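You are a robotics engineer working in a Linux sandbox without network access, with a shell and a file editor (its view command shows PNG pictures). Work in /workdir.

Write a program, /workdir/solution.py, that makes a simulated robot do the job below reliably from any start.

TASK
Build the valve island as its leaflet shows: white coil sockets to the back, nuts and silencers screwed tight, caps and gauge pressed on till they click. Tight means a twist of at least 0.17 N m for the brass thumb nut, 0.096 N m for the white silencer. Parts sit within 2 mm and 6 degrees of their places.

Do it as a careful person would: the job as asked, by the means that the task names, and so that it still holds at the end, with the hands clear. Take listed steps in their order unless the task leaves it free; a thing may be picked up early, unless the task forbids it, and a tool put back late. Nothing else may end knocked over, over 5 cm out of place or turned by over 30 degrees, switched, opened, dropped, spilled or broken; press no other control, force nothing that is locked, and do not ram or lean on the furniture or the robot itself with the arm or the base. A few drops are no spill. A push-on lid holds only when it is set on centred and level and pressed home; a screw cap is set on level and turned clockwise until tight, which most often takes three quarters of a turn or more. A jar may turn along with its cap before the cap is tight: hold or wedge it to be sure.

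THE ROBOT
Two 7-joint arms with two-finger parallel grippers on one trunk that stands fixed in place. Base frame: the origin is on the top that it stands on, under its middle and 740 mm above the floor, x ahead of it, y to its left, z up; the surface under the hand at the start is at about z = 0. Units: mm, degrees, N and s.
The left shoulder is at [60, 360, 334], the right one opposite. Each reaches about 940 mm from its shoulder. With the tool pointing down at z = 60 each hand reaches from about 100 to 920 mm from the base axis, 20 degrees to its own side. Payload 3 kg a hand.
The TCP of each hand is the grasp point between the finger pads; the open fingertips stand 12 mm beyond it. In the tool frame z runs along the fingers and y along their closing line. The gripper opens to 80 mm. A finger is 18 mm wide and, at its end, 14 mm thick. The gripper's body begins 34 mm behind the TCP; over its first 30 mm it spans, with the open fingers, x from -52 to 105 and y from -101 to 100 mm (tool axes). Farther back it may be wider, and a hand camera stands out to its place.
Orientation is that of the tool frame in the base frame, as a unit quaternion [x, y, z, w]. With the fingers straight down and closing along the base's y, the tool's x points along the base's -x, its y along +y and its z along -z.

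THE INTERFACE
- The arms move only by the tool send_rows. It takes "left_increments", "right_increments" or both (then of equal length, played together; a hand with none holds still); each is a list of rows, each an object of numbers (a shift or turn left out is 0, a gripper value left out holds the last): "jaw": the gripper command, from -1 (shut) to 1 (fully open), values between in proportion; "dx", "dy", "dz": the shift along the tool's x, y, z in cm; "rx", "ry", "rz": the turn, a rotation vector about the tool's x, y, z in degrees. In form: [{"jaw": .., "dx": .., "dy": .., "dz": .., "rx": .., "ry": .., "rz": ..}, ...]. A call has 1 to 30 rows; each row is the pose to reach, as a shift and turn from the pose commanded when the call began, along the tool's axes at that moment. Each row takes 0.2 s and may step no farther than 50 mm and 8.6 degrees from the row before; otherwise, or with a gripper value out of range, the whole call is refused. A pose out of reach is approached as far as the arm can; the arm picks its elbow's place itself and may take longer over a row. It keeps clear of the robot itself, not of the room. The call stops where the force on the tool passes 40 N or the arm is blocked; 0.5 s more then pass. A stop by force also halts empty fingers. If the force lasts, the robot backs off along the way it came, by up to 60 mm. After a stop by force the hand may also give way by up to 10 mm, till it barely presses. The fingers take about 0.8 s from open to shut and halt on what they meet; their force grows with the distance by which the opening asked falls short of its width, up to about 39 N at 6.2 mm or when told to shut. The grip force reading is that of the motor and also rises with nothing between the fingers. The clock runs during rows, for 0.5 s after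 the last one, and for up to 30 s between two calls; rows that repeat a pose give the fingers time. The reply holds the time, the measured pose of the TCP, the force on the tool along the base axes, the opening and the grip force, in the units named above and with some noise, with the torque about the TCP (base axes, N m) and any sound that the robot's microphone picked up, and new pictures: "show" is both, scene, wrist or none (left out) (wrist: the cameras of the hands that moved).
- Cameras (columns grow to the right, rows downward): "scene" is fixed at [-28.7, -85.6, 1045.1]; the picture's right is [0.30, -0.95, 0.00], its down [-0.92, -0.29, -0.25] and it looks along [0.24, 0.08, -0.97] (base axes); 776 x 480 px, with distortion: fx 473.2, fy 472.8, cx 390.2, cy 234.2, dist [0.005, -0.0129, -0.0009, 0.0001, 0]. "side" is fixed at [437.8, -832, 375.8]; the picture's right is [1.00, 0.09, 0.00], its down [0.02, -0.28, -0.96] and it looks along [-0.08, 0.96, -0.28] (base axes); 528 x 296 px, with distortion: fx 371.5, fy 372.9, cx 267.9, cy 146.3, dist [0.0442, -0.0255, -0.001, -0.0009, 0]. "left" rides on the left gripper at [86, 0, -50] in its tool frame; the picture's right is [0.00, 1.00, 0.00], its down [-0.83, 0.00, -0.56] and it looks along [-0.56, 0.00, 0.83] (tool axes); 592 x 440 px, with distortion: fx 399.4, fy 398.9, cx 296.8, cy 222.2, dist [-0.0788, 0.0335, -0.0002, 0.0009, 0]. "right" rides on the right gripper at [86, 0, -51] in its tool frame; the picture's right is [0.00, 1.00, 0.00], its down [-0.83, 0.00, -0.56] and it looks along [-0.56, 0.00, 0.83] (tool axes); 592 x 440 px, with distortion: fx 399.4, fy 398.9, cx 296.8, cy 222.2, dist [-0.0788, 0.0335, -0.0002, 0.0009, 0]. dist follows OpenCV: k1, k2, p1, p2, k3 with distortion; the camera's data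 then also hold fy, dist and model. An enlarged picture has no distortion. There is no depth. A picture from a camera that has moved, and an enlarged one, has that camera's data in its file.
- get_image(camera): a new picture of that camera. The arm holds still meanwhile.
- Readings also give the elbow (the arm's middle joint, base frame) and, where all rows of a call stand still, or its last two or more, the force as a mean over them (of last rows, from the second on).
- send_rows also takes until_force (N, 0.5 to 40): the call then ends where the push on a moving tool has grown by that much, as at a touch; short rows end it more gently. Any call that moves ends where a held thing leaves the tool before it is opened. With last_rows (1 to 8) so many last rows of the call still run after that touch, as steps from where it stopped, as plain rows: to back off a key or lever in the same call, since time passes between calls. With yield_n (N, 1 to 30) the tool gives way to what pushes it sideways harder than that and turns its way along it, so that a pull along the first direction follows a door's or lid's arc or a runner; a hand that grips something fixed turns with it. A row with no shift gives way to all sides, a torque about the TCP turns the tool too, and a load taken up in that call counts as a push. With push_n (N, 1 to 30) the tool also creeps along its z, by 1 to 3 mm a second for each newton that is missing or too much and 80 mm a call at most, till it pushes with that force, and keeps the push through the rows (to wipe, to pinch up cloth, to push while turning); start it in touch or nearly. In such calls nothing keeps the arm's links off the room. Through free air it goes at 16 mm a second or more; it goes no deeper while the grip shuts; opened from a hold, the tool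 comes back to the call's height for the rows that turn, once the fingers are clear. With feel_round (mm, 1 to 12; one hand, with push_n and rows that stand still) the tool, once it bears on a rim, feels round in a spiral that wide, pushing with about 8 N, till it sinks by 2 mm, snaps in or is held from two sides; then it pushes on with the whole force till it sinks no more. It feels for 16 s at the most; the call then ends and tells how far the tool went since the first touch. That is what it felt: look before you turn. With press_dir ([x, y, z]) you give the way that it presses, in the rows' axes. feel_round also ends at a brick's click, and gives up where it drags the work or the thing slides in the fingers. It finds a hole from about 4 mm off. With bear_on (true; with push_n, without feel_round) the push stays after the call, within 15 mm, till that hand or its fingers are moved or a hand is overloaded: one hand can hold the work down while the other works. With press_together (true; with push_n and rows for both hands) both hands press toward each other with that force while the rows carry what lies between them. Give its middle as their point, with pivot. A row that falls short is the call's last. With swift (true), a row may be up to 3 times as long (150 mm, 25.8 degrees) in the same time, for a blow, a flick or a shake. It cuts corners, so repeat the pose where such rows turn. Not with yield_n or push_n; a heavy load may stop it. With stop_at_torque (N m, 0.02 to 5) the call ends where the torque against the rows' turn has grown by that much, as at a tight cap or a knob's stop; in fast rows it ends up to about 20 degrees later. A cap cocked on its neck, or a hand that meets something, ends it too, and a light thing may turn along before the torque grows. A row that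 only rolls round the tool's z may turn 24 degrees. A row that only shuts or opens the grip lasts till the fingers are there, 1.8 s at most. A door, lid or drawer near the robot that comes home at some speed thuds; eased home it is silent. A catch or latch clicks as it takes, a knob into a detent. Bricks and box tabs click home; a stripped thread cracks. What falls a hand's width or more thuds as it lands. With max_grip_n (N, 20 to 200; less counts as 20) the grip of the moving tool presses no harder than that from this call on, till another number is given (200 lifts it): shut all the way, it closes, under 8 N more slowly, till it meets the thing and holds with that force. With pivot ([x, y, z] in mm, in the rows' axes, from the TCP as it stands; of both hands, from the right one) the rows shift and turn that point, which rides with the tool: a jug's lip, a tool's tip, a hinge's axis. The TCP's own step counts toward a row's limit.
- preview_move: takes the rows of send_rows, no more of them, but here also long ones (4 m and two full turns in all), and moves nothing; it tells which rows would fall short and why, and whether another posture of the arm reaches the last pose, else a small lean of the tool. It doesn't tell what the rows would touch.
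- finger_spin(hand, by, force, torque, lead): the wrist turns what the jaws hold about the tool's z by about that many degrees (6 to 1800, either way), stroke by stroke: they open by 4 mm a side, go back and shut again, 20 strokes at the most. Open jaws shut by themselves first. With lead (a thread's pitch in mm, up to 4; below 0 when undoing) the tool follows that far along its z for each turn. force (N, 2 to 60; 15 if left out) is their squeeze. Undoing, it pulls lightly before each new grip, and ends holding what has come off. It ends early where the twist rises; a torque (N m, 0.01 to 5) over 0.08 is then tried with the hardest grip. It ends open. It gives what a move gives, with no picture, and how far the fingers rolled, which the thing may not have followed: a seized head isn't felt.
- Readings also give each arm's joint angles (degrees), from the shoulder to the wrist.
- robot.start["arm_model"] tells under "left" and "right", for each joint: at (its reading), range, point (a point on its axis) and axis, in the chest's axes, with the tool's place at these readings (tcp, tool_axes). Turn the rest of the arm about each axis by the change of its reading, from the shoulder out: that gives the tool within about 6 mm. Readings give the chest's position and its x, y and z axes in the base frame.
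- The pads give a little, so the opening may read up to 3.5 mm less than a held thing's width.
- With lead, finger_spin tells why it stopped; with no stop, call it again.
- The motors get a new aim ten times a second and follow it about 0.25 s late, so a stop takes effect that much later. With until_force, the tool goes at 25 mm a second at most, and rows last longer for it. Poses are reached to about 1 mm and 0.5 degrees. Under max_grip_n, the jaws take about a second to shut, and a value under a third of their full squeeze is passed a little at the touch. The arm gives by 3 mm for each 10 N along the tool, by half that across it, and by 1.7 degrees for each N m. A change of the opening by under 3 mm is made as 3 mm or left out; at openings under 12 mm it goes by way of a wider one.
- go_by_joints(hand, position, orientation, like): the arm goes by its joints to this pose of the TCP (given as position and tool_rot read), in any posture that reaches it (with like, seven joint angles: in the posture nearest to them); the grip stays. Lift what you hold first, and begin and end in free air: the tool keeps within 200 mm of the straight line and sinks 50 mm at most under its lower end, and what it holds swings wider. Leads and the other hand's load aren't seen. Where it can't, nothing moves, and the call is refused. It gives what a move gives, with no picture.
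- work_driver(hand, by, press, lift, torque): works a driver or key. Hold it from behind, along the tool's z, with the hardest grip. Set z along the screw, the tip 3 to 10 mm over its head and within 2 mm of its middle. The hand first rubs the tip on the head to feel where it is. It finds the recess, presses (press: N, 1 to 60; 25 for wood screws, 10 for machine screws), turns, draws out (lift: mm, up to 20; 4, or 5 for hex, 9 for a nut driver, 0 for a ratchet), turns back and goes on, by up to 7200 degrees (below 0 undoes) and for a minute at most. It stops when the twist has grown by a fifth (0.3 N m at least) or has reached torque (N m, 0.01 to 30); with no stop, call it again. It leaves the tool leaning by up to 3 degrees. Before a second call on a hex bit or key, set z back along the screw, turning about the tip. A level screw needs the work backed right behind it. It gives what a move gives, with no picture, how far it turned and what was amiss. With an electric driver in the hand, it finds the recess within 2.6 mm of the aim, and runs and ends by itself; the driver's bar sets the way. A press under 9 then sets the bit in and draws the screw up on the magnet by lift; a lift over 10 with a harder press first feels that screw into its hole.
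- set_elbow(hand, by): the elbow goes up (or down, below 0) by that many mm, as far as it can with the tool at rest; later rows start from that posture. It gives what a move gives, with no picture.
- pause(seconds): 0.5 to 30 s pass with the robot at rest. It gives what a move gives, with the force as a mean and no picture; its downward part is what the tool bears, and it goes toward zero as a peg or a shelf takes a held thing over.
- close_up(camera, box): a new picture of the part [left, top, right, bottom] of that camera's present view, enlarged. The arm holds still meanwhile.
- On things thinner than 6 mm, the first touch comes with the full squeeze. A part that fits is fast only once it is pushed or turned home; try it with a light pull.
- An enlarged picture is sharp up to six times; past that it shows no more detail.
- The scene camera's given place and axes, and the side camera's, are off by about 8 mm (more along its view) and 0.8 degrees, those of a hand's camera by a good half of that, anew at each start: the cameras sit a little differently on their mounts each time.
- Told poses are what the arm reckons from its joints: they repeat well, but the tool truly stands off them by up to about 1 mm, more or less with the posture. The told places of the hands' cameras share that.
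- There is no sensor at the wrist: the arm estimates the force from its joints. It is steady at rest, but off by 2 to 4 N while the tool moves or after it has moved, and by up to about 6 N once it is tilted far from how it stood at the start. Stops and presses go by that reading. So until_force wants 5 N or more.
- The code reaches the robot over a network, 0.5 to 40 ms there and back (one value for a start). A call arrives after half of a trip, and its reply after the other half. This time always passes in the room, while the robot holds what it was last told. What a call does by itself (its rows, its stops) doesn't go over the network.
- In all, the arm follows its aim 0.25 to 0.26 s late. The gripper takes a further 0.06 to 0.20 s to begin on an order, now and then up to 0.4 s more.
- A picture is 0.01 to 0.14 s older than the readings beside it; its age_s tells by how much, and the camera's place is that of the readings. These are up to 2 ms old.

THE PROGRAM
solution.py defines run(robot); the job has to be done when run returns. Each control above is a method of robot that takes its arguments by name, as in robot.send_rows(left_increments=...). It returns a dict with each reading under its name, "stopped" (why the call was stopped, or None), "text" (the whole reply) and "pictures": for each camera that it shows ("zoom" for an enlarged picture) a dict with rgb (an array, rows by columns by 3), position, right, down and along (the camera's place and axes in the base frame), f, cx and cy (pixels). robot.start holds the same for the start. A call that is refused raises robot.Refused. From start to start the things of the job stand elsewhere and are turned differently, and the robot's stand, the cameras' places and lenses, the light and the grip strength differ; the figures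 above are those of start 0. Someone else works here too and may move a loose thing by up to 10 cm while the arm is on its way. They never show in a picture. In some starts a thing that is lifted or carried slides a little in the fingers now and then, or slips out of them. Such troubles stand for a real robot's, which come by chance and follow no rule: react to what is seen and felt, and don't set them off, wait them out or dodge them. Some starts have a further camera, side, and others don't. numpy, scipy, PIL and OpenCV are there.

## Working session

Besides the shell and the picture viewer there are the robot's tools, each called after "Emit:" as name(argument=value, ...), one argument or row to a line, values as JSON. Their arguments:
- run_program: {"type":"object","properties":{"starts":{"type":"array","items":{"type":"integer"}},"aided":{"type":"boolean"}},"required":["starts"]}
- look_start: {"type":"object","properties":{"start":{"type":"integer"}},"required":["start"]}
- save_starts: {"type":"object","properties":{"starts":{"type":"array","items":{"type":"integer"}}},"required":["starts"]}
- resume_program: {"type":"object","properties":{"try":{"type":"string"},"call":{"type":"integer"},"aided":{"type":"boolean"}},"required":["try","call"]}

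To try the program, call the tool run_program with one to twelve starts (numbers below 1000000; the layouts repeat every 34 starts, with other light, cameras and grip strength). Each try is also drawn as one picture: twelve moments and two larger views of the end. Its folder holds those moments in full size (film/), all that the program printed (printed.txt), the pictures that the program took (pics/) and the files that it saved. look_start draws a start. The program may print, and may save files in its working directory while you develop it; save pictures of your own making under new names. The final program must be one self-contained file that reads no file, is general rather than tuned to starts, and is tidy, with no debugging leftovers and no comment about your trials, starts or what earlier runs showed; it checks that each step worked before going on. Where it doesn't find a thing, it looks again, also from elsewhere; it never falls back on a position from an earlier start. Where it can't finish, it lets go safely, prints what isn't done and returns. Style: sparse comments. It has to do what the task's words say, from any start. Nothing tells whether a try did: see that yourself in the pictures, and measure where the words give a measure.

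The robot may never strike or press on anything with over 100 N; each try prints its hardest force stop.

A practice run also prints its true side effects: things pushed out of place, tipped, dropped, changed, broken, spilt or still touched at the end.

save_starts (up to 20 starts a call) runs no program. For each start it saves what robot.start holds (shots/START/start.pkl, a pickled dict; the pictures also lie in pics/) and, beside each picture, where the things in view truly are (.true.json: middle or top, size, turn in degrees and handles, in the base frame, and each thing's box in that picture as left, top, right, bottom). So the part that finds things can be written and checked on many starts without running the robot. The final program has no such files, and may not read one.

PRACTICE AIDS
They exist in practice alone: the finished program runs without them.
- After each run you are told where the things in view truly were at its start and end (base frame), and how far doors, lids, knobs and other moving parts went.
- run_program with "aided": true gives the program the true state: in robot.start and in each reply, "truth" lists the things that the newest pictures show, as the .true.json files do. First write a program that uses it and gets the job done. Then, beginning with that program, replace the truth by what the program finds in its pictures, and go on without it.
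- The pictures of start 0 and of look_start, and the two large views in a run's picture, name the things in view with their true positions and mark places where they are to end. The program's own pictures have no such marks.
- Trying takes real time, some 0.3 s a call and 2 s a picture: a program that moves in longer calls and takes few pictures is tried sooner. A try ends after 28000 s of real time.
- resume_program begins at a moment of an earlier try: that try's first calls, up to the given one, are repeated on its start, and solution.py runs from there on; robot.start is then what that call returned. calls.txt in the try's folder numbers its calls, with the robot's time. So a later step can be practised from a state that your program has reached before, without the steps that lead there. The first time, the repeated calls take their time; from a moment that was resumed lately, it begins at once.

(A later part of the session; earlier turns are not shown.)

```bash
cd /workdir; cat src/pa_plan.py
```

```text
# ---------------------------------------------------------------- ways to take a part and put it down

X, Y, Z = np.eye(3)
# Where the pads go: a point of the part, the closing line (None for any line across its axis), the width
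# there, and how far the fingertips pass the point. The first is the best.
VALVE_HOLDS = [((0, STEM_BACK, 48), None, 9, 10), ((0, 0, 18), Y, 52, 7), ((0, 0, 18), X, 22, 7)]
HOLDS = {
    "seal": [((0, 0, 2.5), Y, 52, 4.5), ((0, 0, 2.5), X, 22, 4.5)],
    "blue valve": VALVE_HOLDS,
    "red valve": VALVE_HOLDS,
    "green valve": VALVE_HOLDS,
    "block": [((0, 0, 21), Y, 52, 10), ((0, 0, 21), X, 22, 10)],
    "bar": [((x, 0, 4), Y, 16, 3) for x in (8, -8, 17, -17)],
    "nut": [((0, 0, 10), None, 24.5, 8)],
    "coil": [((0, 4.5, 18), Y, 33, 8), ((0, 0, 18), X, 22, 8)],
    "cap": [((0, 0, 8), None, 18, 6.5)],
    "silencer": [((0, 0, 24), None, 18, 8), ((0, 0, 28), None, 18, 5.5), ((0, 0, 12), Z, 40, 6)],
    "gauge": [((0, 0, 27), None, 40, 6)],
}
PITCHES = range(-50, 71, 10)
TOUCH, LEAN = 9.0, 18.0


class Berth:
    """A place on a base for a part. The part meets its pins or its hole at the height entry over that place,
    and may be let go up to drop too high; sweep is the turn that the wrist must be able to make there."""

    fastened = False

    def __init__(self, name, T, base, entry=0.0, drop=1.5, sweep=0.0):
        self.name, self.T, self.base, self.entry, self.drop, self.sweep = name, T, base, entry, drop, sweep
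        self.most_slant = 2.5 if sweep else 82

    def suits(self, part, T):
        """Whether the hand can bring the part here after taking it at T."""
        return tilt_of(self.T @ inv(part.T) @ T @ DOWN) <= self.most_slant

    def goals(self, held):
        """The poses that all count as this place, each with a cost, as far as the fingers close level there."""
        period, line = KINDS[self.name].period, (self.T @ inv(held))[:3, 1]
        if abs(line[2]) > 0.3:
            return []
        yaws = np.arange(0, 360, period)
        if period == ROUND:
            yaws = np.arange(0, 360, 15) + yaw_of(self.T) - line_yaw(line)
        return [(0.0, pose(self.T[:3, 3], (turn("z", yaw) @ self.T)[:3, :3])) for yaw in yaws]

    def has(self, part):
        """Whether the part stands in this place already, home or not."""
        off = part.T[:3, 3] - self.T[:3, 3]
        return np.hypot(*off[:2]) < 2.5 and -3 < off[2] < self.entry + 1 and tilt_of(part.T) < 6

    def settled(self, goal):
        return goal

    def seat(self, worker, hand, T, stance):
        """Brings the load down to where it is let go; T is the tool's pose with the load at home."""
        height = worker.peck(hand, T, self.entry, stance.lift or -0.5, TOUCH)
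        if height is not None and height > stance.lift + 2:
            worker.feel(hand, 10)
            height = (worker.rig.tool(hand) - T)[2, 3]
        return height is not None and height < max(self.entry - 4, stance.lift + 2)

    def fasten(self, worker, hand, part, T, stance):
        pass


class Rest:
    """A free spot where a part is to lie with its axis tilt degrees off the vertical, and toward heading if that
    is given. It may be let go a little short of that tilt, and then settles."""

    base, sweep, most_slant = None, 0.0, 82

    def __init__(self, name, spot, tilt, heading=None):
        self.name, self.spot, self.tilt, self.heading = name, spot, tilt, heading
        self.drop = 7 if tilt == 0 and name in ("seal", "bar") else 4

    def suits(self, part, T):
        return bool(self.pitches(inv(T) @ part.T))

    def pitches(self, held):
        """Pairs of a pitch of the tool and of how far the part is from its tilt with it, the nearest first."""
        pitches = np.arange(-55, 76, 5)
        upward = np.sin(np.radians(pitches)) * held[0, 2] - np.cos(np.radians(pitches)) * held[2, 2]
        off = abs(np.degrees(np.arccos(upward.clip(-1, 1))) - self.tilt)
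        return [(pitches[i], off[i]) for i in np.argsort(off + abs(pitches) / 100)[:9] if off[i] < LEAN]

    def lay(self, R):
        shape = SHAPES[self.name]
        return resting(shape, shift(*self.spot) @ pose(rot=R[:3, :3]) @ shift(*-shape.middle), self.spot[2])

    def goals(self, held):
        out = []
        for pitch, off in self.pitches(held):
            R = DOWN @ turn("y", pitch) @ held
            yaws = range(0, 360, 45) if self.heading is None else [self.heading - heading_of(R)]
            out += [(0.7 * off, self.lay(turn("z", yaw) @ R)) for yaw in yaws]
        return out

    def settled(self, goal):
        axis = np.cross(UP, goal[:3, 2])
        return self.lay(twist(np.r_[0, 0, 0, unit(axis) * (self.tilt - tilt_of(goal))]) @ goal)

    def has(self, part):
        return False


class Stance:
    """A pose of the tool at a part, with the opening that has most room there and the arm's postures."""

    def __init__(self, T, lift, opening, cost):
        self.T, self.lift, self.opening, self.cost = T, lift, opening, cost
        self.q = self.high = self.q_high = self.granted = None


class Plan:
    def __init__(self, hand, part, hold, pick, berth, goal, place, cost):
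        self.hand, self.part, self.hold, self.pick = hand, part, hold, pick
        self.berth, self.goal, self.place, self.cost = berth, goal, place, cost


class Planner:
    def __init__(self, room):
        self.room, self.failed, self.shifted = room, [], []
        self.memo, self.need, self.asks = {}, 0.9, True

    def grips(self, part):
        """Rows of cost, hold and tool pose, for all the ways to close the fingers level on the part."""
        out, axis = [], part.T[:3, 2]
        for rank, hold in enumerate(HOLDS[part.name]):
            point, line, _, depth = hold
            if line is None and abs(axis[2]) > 0.97:
                yaws = yaw_of(self.room.island if KINDS[part.name].period == ROUND else part.T) + np.arange(0, 360, 15)
            else:
                line = np.cross(axis, UP) if line is None else part.T[:3, :3] @ line
                yaws = line_yaw(line) + np.array([0, 180]) if abs(line[2]) < 0.3 else ()
            for yaw, pitch in itertools.product(yaws, PITCHES):
                T = shift(*apply(part.T, point)) @ turn("z", yaw) @ DOWN @ turn("y", pitch) @ shift(z=depth - 12)
                out.append((2.0 * rank + abs(pitch) / 5, hold, T))
        return sorted(out, key=lambda grip: grip[0])

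    def clearance(self, T, width, most):
        """A stance at T, or up to most above it, if the hand has room there."""
        room = self.room
        for lift in np.arange(0, most + 0.1, 1.0):
            at = shift(z=lift) @ T
            fingers, body, floor = room.hand_gaps(at, width + 5)
            short = self.need - min(fingers, floor, body - 3)
            if short <= 0:
                break
            if lift + short > most:
                return None
        else:
            return None
        sides = []
        for spare in (14, 9, 5):
            if room.hand_gaps(at, width + spare)[0] >= self.need:
                sides.append((min(room.hand_gaps(shift(z=3) @ at, width + spare)[0], spare / 2), width + spare))
        side, opening = max(sides)
        return Stance(at, lift, opening, 12 * np.exp(-side / 1.5) + 6 * np.exp(-body / 6) + 0.4 * lift)

    def stance(self, hand, T, width, most, load=None, sweep=0.0):
        """The same, if this arm also gets there from above with that load."""
        key = (T.round(1) + 0.0).tobytes(), width, most, sweep
        if key not in self.memo:
            self.memo[key] = self.clearance(T, width, most)
        if (hand, key) not in self.memo:
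            self.memo[hand, key] = self.memo[key] and self.posture(hand, copy.copy(self.memo[key]), load, sweep)
        return self.memo[hand, key]

    def posture(self, hand, stance, load, sweep):
        room, arm, T = self.room, self.room.rig.arms[hand], stance.T
        failures = [F for h, F in self.failed if h == hand and alike(F, T, 20, 25)]
        if sum(alike(F, T, 8, 6) for F in failures) > 1:
            return None
        for angle in np.linspace(0, sweep, int(sweep / 15) + 1)[1:]:
            fingers, body, _ = room.hand_gaps(T @ turn("z", angle), stance.opening)
            if min(fingers, body - 3) < self.need:
                return None
        q, cost = room.postures(hand, T)
        if sweep and len(q):
            ends = q + sweep * np.eye(7)[6] * np.sign(arm.axes[6] @ arm.tool[:3, 2])
            keep = (arm.slack(ends) > 8) & (room.arm_gaps(hand, ends) > 0)
            q, cost = q[keep], cost[keep]
        if not len(q):
            return None
        stance.q, stance.cost = q[0], stance.cost + cost[0] + 9 * len(failures)
        _, stance.high, stance.q_high = room.way_up(hand, q[0], T, bounds(stance.opening, load))
        return None if stance.q_high is None else stance

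    def granted(self, hand, stance):
        """Near the arms' bases the robot has the last word on what is in reach."""
        if stance.granted is None:
            near = self.room.base_gaps(hand, np.array([stance.q, stance.q_high])) < 25
            stance.granted = not self.asks or all(
                self.room.allows(hand, T) for T, ask in zip((stance.T, stance.high), near) if ask)
        return stance.granted

    def put(self, hand, held, width, berth, limit=np.inf):
        """The cheapest way under that limit to bring a part that is so held to the berth: cost, goal and stance."""
        best, load = (limit, None, None), (Thing(berth.name, None), held)
        for cost, goal in berth.goals(held):
            T = goal @ inv(held)
            slant = tilt_of(T @ DOWN)
            cost += slant / 8
            if slant <= berth.most_slant and cost + 1 < best[0]:
                stance = self.stance(hand, T, width, berth.drop, load, berth.sweep)
                if stance and cost + stance.cost < best[0] and self.granted(hand, stance):
                    best = (cost + stance.cost, goal, stance)
        return best

    def put_held(self, hand, held, width, berth):
        """The same for a part that is in the hand already, if need be with no room to spare."""
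        for self.need, self.asks in ((0.9, True), (-0.8, True), (-0.8, False)):
            self.memo = {}
            _, goal, stance = self.put(hand, held, width, berth)
            if stance:
                return goal, stance
        raise Trouble(f"no way to set the {berth.name} down")

    def plan(self, part, berth):
        """The cheapest way to take the part to the berth in one move, if there is any."""
        best, least = None, np.inf
        in_place = berth.fastened and berth.has(part)
        for base, hold, T in self.grips(part):
            if least < base + 4:
                break
            for hand in HANDS if berth.suits(part, T) else ():
                pick = self.stance(hand, T, hold[2], 5.0, None, berth.sweep * in_place)
                if pick and base + pick.cost < least and self.granted(hand, pick):
                    cost, goal, place = (0, part.T, pick) if in_place else \
                        self.put(hand, inv(pick.T) @ part.T, hold[2], berth, least - base - pick.cost)
                    if place and (cost := cost + base + pick.cost + np.abs(place.q - pick.q).max() / 60) < least:
                        best, least = Plan(hand, part, hold, pick, berth, goal, place, cost), cost
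        return best

    def free_spots(self, part):
        """Points of the bench with room all round, in easy reach, the best first."""
        room = self.room
        spots = np.array([(x, y, room.table) for x in range(200, 521, 20) for y in range(-420, 561, 20)], float)
        local = apply(inv(room.island), spots)
        spots = spots[(abs(local[:, 0]) < 380) & (local[:, 1] < 160)]
        flat = np.vstack([apply(t.T, t.shape.cloud)[:, :2] for t in room.others(part)])
        free = cKDTree(flat).query(spots[:, :2])[0] - part.shape.radius
        merit = np.minimum(free, 70) - np.linalg.norm((spots - (400, room.island[1, 3] / 2, 0)) * (2, 1, 0), axis=1) / 12
        out = []
        for i in np.argsort(-merit):
            if free[i] > 15 and all(np.linalg.norm(spots[i] - p) > 90 for p in out):
                out.append(spots[i])
        return out[:6]

    def stands(self, part, berth=None):
        """Where the part can be stood upright to be taken anew."""
        room, name = self.room, part.name
        stands = [Berth(name, T, None) for T in room.slots if name == "seal"]
        if name in IN_HOLDER:
            stands += [Berth(name, holder.T @ shift(x, 0, 15) @ IN_HOLDER[name], holder, 8 + 2 * (name == "gauge"), 2)
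                       for holder in room.named("holder") for x in (0, -60.3, 60.3)]
            if berth and berth.sweep:
                stands.append(Berth(name, shift(z=berth.loose) @ berth.T, berth.base, berth.entry - berth.loose, 0))
        stands = [stand for stand in stands if not stand.has(part) and not any(
            overlap(Thing(name, stand.T), t) for t in room.others(stand.base, part) if t.name in KINDS)]
        return stands if name in IN_HOLDER else stands + [Rest(name, spot, 0) for spot in self.free_spots(part)[:4]]

    def beds(self, part, tilt):
        """Where the part can be laid with that tilt, those with the most room along its axis first."""
        tree = cKDTree(np.vstack([apply(t.T, t.shape.cloud)[:, :2] for t in self.room.others(part)]))
        ranked = []
        for spot, heading in itertools.product(self.free_spots(part), range(0, 360, 30)):
            lane = apply(shift(*spot) @ turn("z", heading), np.linspace((-40, 0, 0), (120, 0, 0), 9))
            merit = min(tree.query(lane[:, :2])[0].min(), 50) + min(lane[2:, 0].min() - 300, 0) / 5
            ranked.append((merit + 6 * np.cos(np.radians(heading - 225)), Rest(part.name, spot, tilt, heading)))
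        return [rest for _, rest in sorted(ranked, key=lambda r: -r[0])[:30]]

    def upright(self, part, berth):
        """A move to the berth, or else to where the part stands ready for it."""
        if plan := self.plan(part, berth):
            return plan
        plans = filter(None, (self.plan(part, stand) for stand in self.stands(part, berth)))
        if part.name in IN_HOLDER:
            return min(plans, key=lambda plan: plan.cost, default=None)
        return next((plan for plan in plans if self.leads_on(plan, self.plan, berth)), None)

    def forget(self):
        self.memo, self.need = {}, 0.9

    def approach(self, part, berth):
        """The next move for a part that cannot go to the berth at once."""
        plan = self.upright(part, berth)
        if plan or tilt_of(part.T) < 20:
            return plan
        tilts = [90] if tilt_of(part.T) > 120 else []
        fallback = None
        for tilt in tilts + [round(tilt_of(part.T))]:
            for bed in self.beds(part, tilt):
                if plan := self.plan(part, bed):
                    if tilt > 120 or self.leads_on(plan, self.upright, berth):
                        return plan
                    if fallback is None and np.linalg.norm(bed.spot - part.centre) > 60:
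                        fallback = plan
        return fallback

    def leads_on(self, plan, way, berth):
        """Whether that way to the berth is open once the plan has been carried out."""
        room, memo, there = self.room, self.memo, Thing(plan.part.name, plan.berth.settled(plan.goal))
        room.replace([plan.part], [there])
        self.forget()
        try:
            return way(there, berth) is not None
        finally:
            room.replace([there], [plan.part])
            self.memo = memo

    def make_room(self, part, berth):
        """A move that takes a loose neighbour of the part or of the berth out of the way."""
        def distance(thing):
            return min(np.linalg.norm(thing.centre - part.centre), np.linalg.norm(thing.centre - berth.T[:3, 3]) + 40)

        loose = [t for t in self.room.others(part) if t.loose and t.name in HOLDS and t.name not in ("seal", "bar")]
        for thing in sorted((t for t in loose if distance(t) < 130 and t not in self.shifted), key=distance):
            rests = self.stands(thing) if tilt_of(thing.T) < 20 else self.beds(thing, round(tilt_of(thing.T)))[:4]
            for rest in rests:
                if (plan := self.plan(thing, rest)) and distance(Thing(thing.name, plan.goal)) > distance(thing) + 30:
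                    self.shifted.append(thing)
                    return plan
        return None

    def next_move(self, parts, berth):
        parts = sorted(parts, key=lambda t: tilt_of(t.T))
        for self.asks, ways in ((True, [self.approach]), (False, [self.approach, self.make_room])):
            self.forget()
            plans = [plan for part in parts if (plan := self.plan(part, berth))]
            if plans:
                return min(plans, key=lambda plan: plan.cost - 100 * berth.has(plan.part))
            for way, part in itertools.product(ways, parts):
                if not part.attached and (plan := way(part, berth)):
                    return plan
        return None
```

```bash
cd /workdir; cat src/pc_job.py dev/logwrap.py dev/exp2.py; cat src/p6_rig.py
```

```text
# ---------------------------------------------------------------- the job

class PressFit(Berth):
    fastened = True

    def seat(self, worker, hand, T, stance):
        worker.rig.sounds.clear()
        return worker.peck(hand, T, self.entry, -4, 6) is not None

    def fasten(self, worker, hand, part, T, stance):
        """Presses till it clicks: first in the grip, then with the shut fingers on its top."""
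        rig = worker.rig

        def press(*forces):
            for force in (*forces, None):
                if any(word in sound for sound in rig.sounds for word in ("snap", "click")):
                    rig.sounds.clear()
                    return True
                if force:
                    rig.glide(hand, shift(z=-20) @ rig.tool(hand), step=1.2, until_force=force)
            return False

        part.attached = press(22, 34, 34)
        if not part.attached:
            rig.jaws(hand, stance.opening)
            top = apply(self.T, part.shape.corners)[:, 2].max()
            above = pose((*self.T[:2, 3], top + 34), rig.tool(hand)[:3, :3])
            rig.glide(hand, pose((*T[:2, 3], top + 34), above[:3, :3]), above, step=10)
            rig.jaws(hand, 0)
            worker.lower(hand, shift(z=-24) @ above, force=6)
            part.attached = press(36)
            rig.glide(hand, above, step=10)
        if not part.attached:
            raise Trouble(f"the {self.name} did not click")


class Thread(Berth):
    """The part drops in as far as loose over its place before the thread takes. It is turned by stroke degrees
    at a time, in a grip of that squeeze."""

    fastened, pitch = True, 1.0

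    def __init__(self, name, T, base, entry, loose, stroke, squeeze, torque):
        super().__init__(name, T, base, entry, 0.0, min(stroke, 90))
        self.loose, self.stroke, self.squeeze, self.torque = loose, stroke, squeeze, torque

    def seat(self, worker, hand, T, stance):
        return worker.peck(hand, T, self.entry, 0, 6) is not None

    def spin(self, rig, hand, T, by):
        """Turns the part; gives how far, and whether the twist was reached."""
        start = rig.tool(hand)
        reply = rig.call("finger_spin", hand=hand, by=by, force=self.squeeze, torque=self.torque, lead=self.pitch)
        if reply["stopped"] and "twist" not in reply["stopped"]:
            raise Trouble(f"the {self.name} could not be turned ({reply['stopped']})")
        end = rig.tool(hand)
        rig.glide(hand, pose((*T[:2, 3], max(end[2, 3], T[2, 3])), (start if by <= self.sweep else end)[:3, :3]))
        return reply["fingers rolled"], bool(reply["stopped"])

    def fasten(self, worker, hand, part, T, stance):
        """Turns till the twist is there twice running."""
        part.attached, turned, was_tight = True, 0.0, False
        while turned < 360 * (self.loose / self.pitch + 3):
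            rolled, tight = self.spin(worker.rig, hand, T, 60 if was_tight else self.stroke)
            if tight and was_tight:
                return
            turned, was_tight = turned + max(rolled, 30), tight
        raise Trouble(f"the {self.name} does not get tight")


class FirstNut(Thread):
    """Stops just clear of the bar: tightened alone, the nut would tip the bar up over the nearest valve."""

    def fasten(self, worker, hand, part, T, stance):
        rig, bar = worker.rig, None

        def at(height, u=0.0):
            return pose(T[:3, 3] + height * UP + u * self.T[:3, 0], rig.tool(hand)[:3, :3])

        def touch(u):
            rig.glide(hand, at(32, u), step=12)
            height = worker.lower(hand, at(-6, u), force=6, step=1.5)
            rig.glide(hand, at(32, u), step=12)
            return height

        gap = 0.0 if part.attached else min((rig.tool(hand) - T)[2, 3], self.loose + 0.5) - 1.5
        part.attached = True
        for _ in range(5):
            by = 360 * (gap - 0.5) / self.pitch
            while by > 30:
                rolled, tight = self.spin(rig, hand, T, min(by, self.stroke))
                by = 0 if tight else by - max(rolled, 30)
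            rig.jaws(hand, stance.opening)
            rig.glide(hand, at(32), step=12)
            rig.jaws(hand, 0)
            bar = touch(54) if bar is None else bar
            gap = touch(0) - bar - part.shape.corners[:, 2].max()
            if gap < 1.1:
                return
            rig.jaws(hand, stance.opening)
            worker.lower(hand, at(gap), step=5)
        raise Trouble("the nut does not go down its stud")


def leaflet_steps(room):
    island, base = room.island, room.named("manifold")[0]

    def at(u, v, z):
        return island @ shift(u, v, z), base

    valves = dict(zip(("blue valve", "red valve", "block", "green valve"), STATIONS))
    stems = [u for name, u in valves.items() if name != "block"]
    steps = [Berth("seal", *at(u, 0, 0), entry=12, drop=7) for u in STATIONS]
    # The block has no stem to take it by, so it goes in while its neighbours' stems are not yet in the way.
    steps += [Berth(name, *at(valves[name], 0, 5), entry=7) for name in sorted(valves, key="block".__ne__)]
    steps += [Berth("bar", *at(0, STUDS[0][1], 37), entry=18.5, drop=3)]
    steps += [kind("nut", *at(*STUDS[side], 45), entry=10.5, loose=6.5, stroke=540, squeeze=40, torque=0.24)
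              for kind, side in ((FirstNut, 0), (Thread, 1), (Thread, 0))]
    steps += [Berth("coil", *at(u, STEM_BACK, 37), entry=37, drop=3) for u in stems]
    steps += [PressFit("cap", *at(u, STEM_BACK, 65), entry=9, drop=0) for u in stems]
    steps += [Thread("silencer", *at(*port, 0), entry=8, loose=4, stroke=60, squeeze=25, torque=0.135)
              for port in EXHAUSTS]
    return steps + [PressFit("gauge", *at(*GAUGE_PORT, -10), entry=10, drop=0)]


def run(robot):
    room = Room(Rig(robot))
    survey = Survey(room)
    worker, steps = Worker(Finder(survey)), None
    try:
        survey.explore()
        worker.finder.take_stock()
        steps = leaflet_steps(room)
        while steps and worker.fit_part(steps[0]):
            steps.pop(0)
    except Trouble as trouble:
        print(f"Stopped: {trouble}")
    try:
        worker.clear_hands()
        for hand in HANDS:
            room.park(hand)
    except Trouble as trouble:
        print(f"The hands could not be parked: {trouble}")
    if steps is None or steps:
        print("Not done:", "everything" if steps is None else ", ".join(step.name for step in steps))


import pickle as _pickle, time as _time, traceback as _tb
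_LOG, _CAP = None, 3900
class _Late(BaseException): pass
def _dbg(*a):
    with open("dbg.txt", "a") as f: print(_LOG.n if _LOG else "", *[np.round(x, 2) if isinstance(x, (float, np.ndarray)) else x for x in a], file=f)
class _Log:
    def __init__(s, robot):
        s.r, s.Refused, s.start, s.n = robot, robot.Refused, robot.start, 0; s.t0 = _time.time()
        s.f = open("calls.pkl", "wb"); s.put("start", {}, robot.start, 0)
    def put(s, name, args, reply, dt):
        reply = dict(reply)
        if "pictures" in reply: reply["pictures"] = {c: {k: v for k, v in p.items() if k != "rgb"} for c, p in reply["pictures"].items()}
        _pickle.dump((name, args, reply, dt), s.f); s.f.flush()
    def __getattr__(s, name):
        def f(**k):
            t = _time.time(); s.n += 1
            if t - s.t0 > _CAP: raise _Late()
            try: r = getattr(s.r, name)(**k)
            except s.Refused as e:
                s.put(name, k, {"refused": str(e)}, _time.time() - t); raise
            s.put(name, k, r, _time.time() - t); return r
        return f
def _state(room):
    rig = room.rig
    th = lambda t: (t.name, t.T, t.score, t.fitted, [s.corners for s in t.shape.solids] if t.name == "strangers" else None)
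    return dict(n=_LOG.n, island=room.island, things=[th(t) for t in room.things], loads={h: l and (th(l[0]), l[1]) for h, l in room.loads.items()},
                cams={h: (c.fix, c.mat, c.arm.errors, c.mount, c.offset) for h, c in rig.cameras.items()})
def _spy(cls, name, before=None, after=None):
    f = getattr(cls, name, None)
    if f is None: return
    def g(s, *a, **k):
        x = before(s, *a, **k) if before else None
        r = f(s, *a, **k)
        if after: after(s, r, x, *a, **k)
        return r
    setattr(cls, name, g)
def _save(room, tag):
    with open("states.pkl", "ab") as f: _pickle.dump({**_state(room), "tag": tag}, f)
def _look(s, hand): _save(_ROOM[0], "look")
_ROOM = []
_spy(Room, "__init__", None, lambda s, r, x, rig: _ROOM.append(s))
_spy(Rig, "look", lambda s, hand: _ROOM[-1].island is not None and _save(_ROOM[-1], "look"))
_spy(Worker, "fit_part", lambda s, b: (_save(s.room, "step"), _dbg("STEP", b.name, "t", s.rig.state["time_s"])))
_spy(Worker, "move", lambda s, p: _dbg(" plan", p.hand, "at", p.part.centre.round(), "tilt", round(tilt_of(p.part.T)), "slant", round(tilt_of(p.pick.T @ DOWN)), round(tilt_of(p.place.T @ DOWN)), "w", p.hold[2], p.pick.opening, "lift", p.pick.lift, p.place.lift, "cost", p.cost, "to", p.berth.base.name if p.berth.base else (p.berth.spot.round(), p.berth.tilt, round(tilt_of(p.goal))), "INPLACE" * (p.place is p.pick)))
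_spy(Finder, "confirm", lambda s, v, p: p.T, lambda s, r, x, v, p: _dbg("  confirm", untwist(inv(x) @ p.T)[[0, 1, 5]], p.score))
_spy(Finder, "in_hand", None, lambda s, r, _, v, p, x, hold: _dbg("  in_hand", np.r_[apply(r[0], hold[0]) - apply(x, hold[0]), untwist(r[0] @ inv(x))[3:]], r[1], "op", [s.rig.opening(h) for h in HANDS]))
def _extra(s, r, x, control, **k):
    more = {a: b for a, b in r.items() if not a.startswith(("left_", "right_", "chest")) and a not in ("text", "pictures", "time_s") and b is not None}
    more = {a: str(b)[:70] for a, b in more.items() if "joints allow" not in a and "head pan" not in a and "so far" not in a and a != "taken" and "changed by as much" not in str(b)}
    if more and control not in ("preview_move", "finger_spin"): _dbg("   >", control, more)
_spy(Rig, "call", None, _extra)
_spy(Finder, "drift", None, lambda s, r, x, v, b, *a: _dbg("  drift", untwist(inv(b.T) @ r @ b.T)[[0, 1, 2, 5]]))
_spy(Finder, "changes", None, lambda s, r, x: _dbg("  changes", *[p.round() for p in r]))
_spy(Finder, "inspect", None, lambda s, r, x, n, p, f: _dbg("  inspect", p.round(), r and r.score))
_spy(Worker, "peck", None, lambda s, r, x, *a: _dbg("  peck", r))
_spy(Finder, "search", lambda s, *a, **k: _dbg(" search", *a), lambda s, r, x, *a, **k: _dbg(" found", *((r.centre.round(), round(tilt_of(r.T)), r.score) if r else [None])))
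_spy(Worker, "verify", None, lambda s, r, x, *a: _dbg("  verify", *(r if isinstance(r, tuple) else [r])))
_spy(Worker, "lower", None, lambda s, r, x, *a, **k: s.rig.state["stopped"] and _dbg("  stop", r))
_spy(Trouble, "__init__", lambda s, *a: _dbg("  TROUBLE", *a))
_run = run
def run(robot):
    global _LOG
    t, c = _time.time(), _time.process_time()
    _LOG = _Log(robot)
    try: _run(_LOG)
    except _Late: print("WALL CAP")
    except Exception: print(_tb.format_exc()[-900:])
    print("wall", round(_time.time() - t), "cpu", round(_time.process_time() - c))
def _mech(s, r, x, control, **k):
    if control == "finger_spin" or "push_n" in k or k.get("until_force", 0) > 10:
        h = k.get("hand") or min(HANDS, key=lambda h: s.tool(h)[2, 3])
        _dbg("   #", control, k.get("until_force", ""), (inv(_ROOM[-1].island) @ s.tool(h))[:3, 3], "op", s.opening(h), r.get("fingers rolled", ""), r.get("strokes", ""), (r["stopped"] or "")[:60] if control == "finger_spin" or "push_n" in k else "", r.get("heard", ""))
_spy(Rig, "call", None, _mech)
_spy(Room, "allows", None, lambda s, r, x, h, T: r or _dbg("  denied", h, T[:3, 3].round(), round(tilt_of(T @ DOWN))))
_spy(Room, "hop", None, lambda s, r, x, h, T, q: r or _dbg("  declined", h, T[:3, 3].round(), q.round(), s.base_gaps(h, q).round()))

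_fit, _seat, _bad = Worker.fit_part, PressFit.seat, []
def _fit_part(s, b):
    names = {x.name for x in _bad}
    under = any(np.linalg.norm((x.T - b.T)[:2, 3]) < 15 for x in _bad if x.name != "bar")
    if under or (b.name in ("bar", "nut") and names - {"nut"}): _bad.append(b); return True
    if not _fit(s, b): _bad.append(b); print("FAILED", b.name)
    return True
Worker.fit_part = _fit_part
PressFit.seat = lambda s, *a: _seat(s, *a) or s.name == "cap"


# ---------------------------------------------------------------- the robot

ROW_KEYS = ("dx", "dy", "dz", "rx", "ry", "rz")


def as_rows(hand, moves):
    return {hand + "_increments": [dict(zip(ROW_KEYS, (m * (0.1, 0.1, 0.1, 1, 1, 1)).tolist())) for m in moves]}


class Rig:
    """The robot's readings, and its moves in terms of base-frame poses."""

    def __init__(self, robot):
        self.robot, self.state = robot, dict(robot.start)
        chest = pose(self.state["chest position"], np.array(self.state["chest axes"]).T)
        self.arms = {h: Arm(self.state["arm_model"][h], chest) for h in HANDS}
        self.cameras = {h: Camera(self.arms[h]) for h in HANDS}
        self.lenses = {h: View(self.state["pictures"][h], self.cameras[h]) for h in HANDS}
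        self.pairs = {h: [(self.told(h), self.lenses[h].told)] for h in HANDS}
        for hand in HANDS:
            self.learn_mount(hand)
        self.sounds = []

    def call(self, control, **arguments):
        try:
            reply = getattr(self.robot, control)(**arguments)
        except self.robot.Refused as refusal:
            raise Trouble(f"{control} was refused: {refusal}")
        self.state.update(reply)
        if reply.get("heard"):
            self.sounds.append(str(reply["heard"]))
        return reply

    def told(self, hand):
        return pose(self.state[hand + "_position"], Rotation.from_quat(self.state[hand + "_tool_rot"]).as_matrix())

    def tool(self, hand):
        return self.arms[hand].bias(self.joints(hand)) @ self.told(hand)

    def learn_mount(self, hand):
        pairs, camera = self.pairs[hand], self.cameras[hand]
        first = inv(pairs[0][0]) @ pairs[0][1]

        def misses(x):
            return np.r_[0.1 * x[6:], np.ravel([untwist(inv(shift(*x[6:]) @ tool @ first @ twist(x)) @ eye)
                                                for tool, eye in pairs])]

        x = least_squares(misses, np.zeros(9)).x
        camera.mount, camera.offset = first @ twist(x), x[6:]

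    def joints(self, hand):
        return np.array(self.state[hand + "_joint angles"], float)

    def opening(self, hand):
        return float(self.state[hand + "_opening"])

    def moves(self, hand, goals, step, spin=8.0):
        """Shifts and turns in the tool's axes, one for each row, that lead in straight lines through the goals."""
        back, last, out = inv(self.tool(hand)), np.zeros(6), []
        for goal in goals:
            move = untwist(back @ goal)
            change = move - last
            count = int(np.ceil(max(np.linalg.norm(change[:3]) / step, np.linalg.norm(change[3:]) / spin, 0.1)))
            out += [last + change * (k + 1) / count for k in range(count)]
            last = move
        return out if len(out) <= 30 else self.moves(hand, goals, 1.2 * step, min(1.2 * spin, 24.0))

    def preview(self, hand, moves):
        """Why these moves would fall short, if they would."""
        text = self.call("preview_move", **as_rows(hand, moves))["text"]
        return text.partition("would fall short")[2]

    def can_glide(self, hand, *goals):
        return not self.preview(hand, self.moves(hand, goals, 20))

    def glide(self, hand, *goals, step=20.0, **options):
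        return self.call("send_rows", **as_rows(hand, self.moves(hand, goals, step)), **options)

    def jaws(self, hand, width):
        self.call("send_rows", **{hand + "_increments": [{"jaw": float(np.clip(width / 40 - 1, -1, 1))}]})

    def swing(self, hand, T, q):
        T = inv(self.arms[hand].bias(q)) @ T
        return self.call("go_by_joints", hand=hand, position=T[:3, 3].tolist(), like=q.tolist(),
                         orientation=Rotation.from_matrix(T[:3, :3]).as_quat().tolist())

    def bulk(self, joints, hand=None):
        """The robot as one posed shape, without the wrist of that hand."""
        balls = [MAST_BALLS]
        for side, arm in self.arms.items():
            links = np.c_[arm.balls(joints[side])[0], arm.radii]
            balls += [links[arm.link_of < 5] if side == hand else links, arm.foot]
        balls = np.vstack(balls)
        return Balls(balls[:, :3], balls[:, 3]), np.eye(4)

    def screens(self, hand, T, opening, joints):
        """What of the robot can block this hand's camera."""
        fingers = [(SHAPES["finger"], T @ turn("z", a) @ shift(y=opening / 2)) for a in (0, 180)]
        return [self.bulk(joints, hand)] + fingers

    def look(self, hand):
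        picture = self.call("get_image", camera=hand)["pictures"][hand]
        joints = {h: self.joints(h) for h in HANDS}
        screens = self.screens(hand, self.tool(hand), self.opening(hand), joints)
        view = View(picture, self.cameras[hand], joints[hand], screens)
        self.pairs[hand].append((self.told(hand), view.told))
        return view

    def gaze(self, hand, target, yaw, distance, slant):
        """The tool pose from which the camera sees target at that distance, slant degrees off the vertical."""
        R = turn("z", yaw) @ DOWN @ turn("y", 34 - slant)
        camera = R @ self.cameras[hand].mount
        return shift(*(target - distance * camera[:3, 2] - camera[:3, 3])) @ R
```

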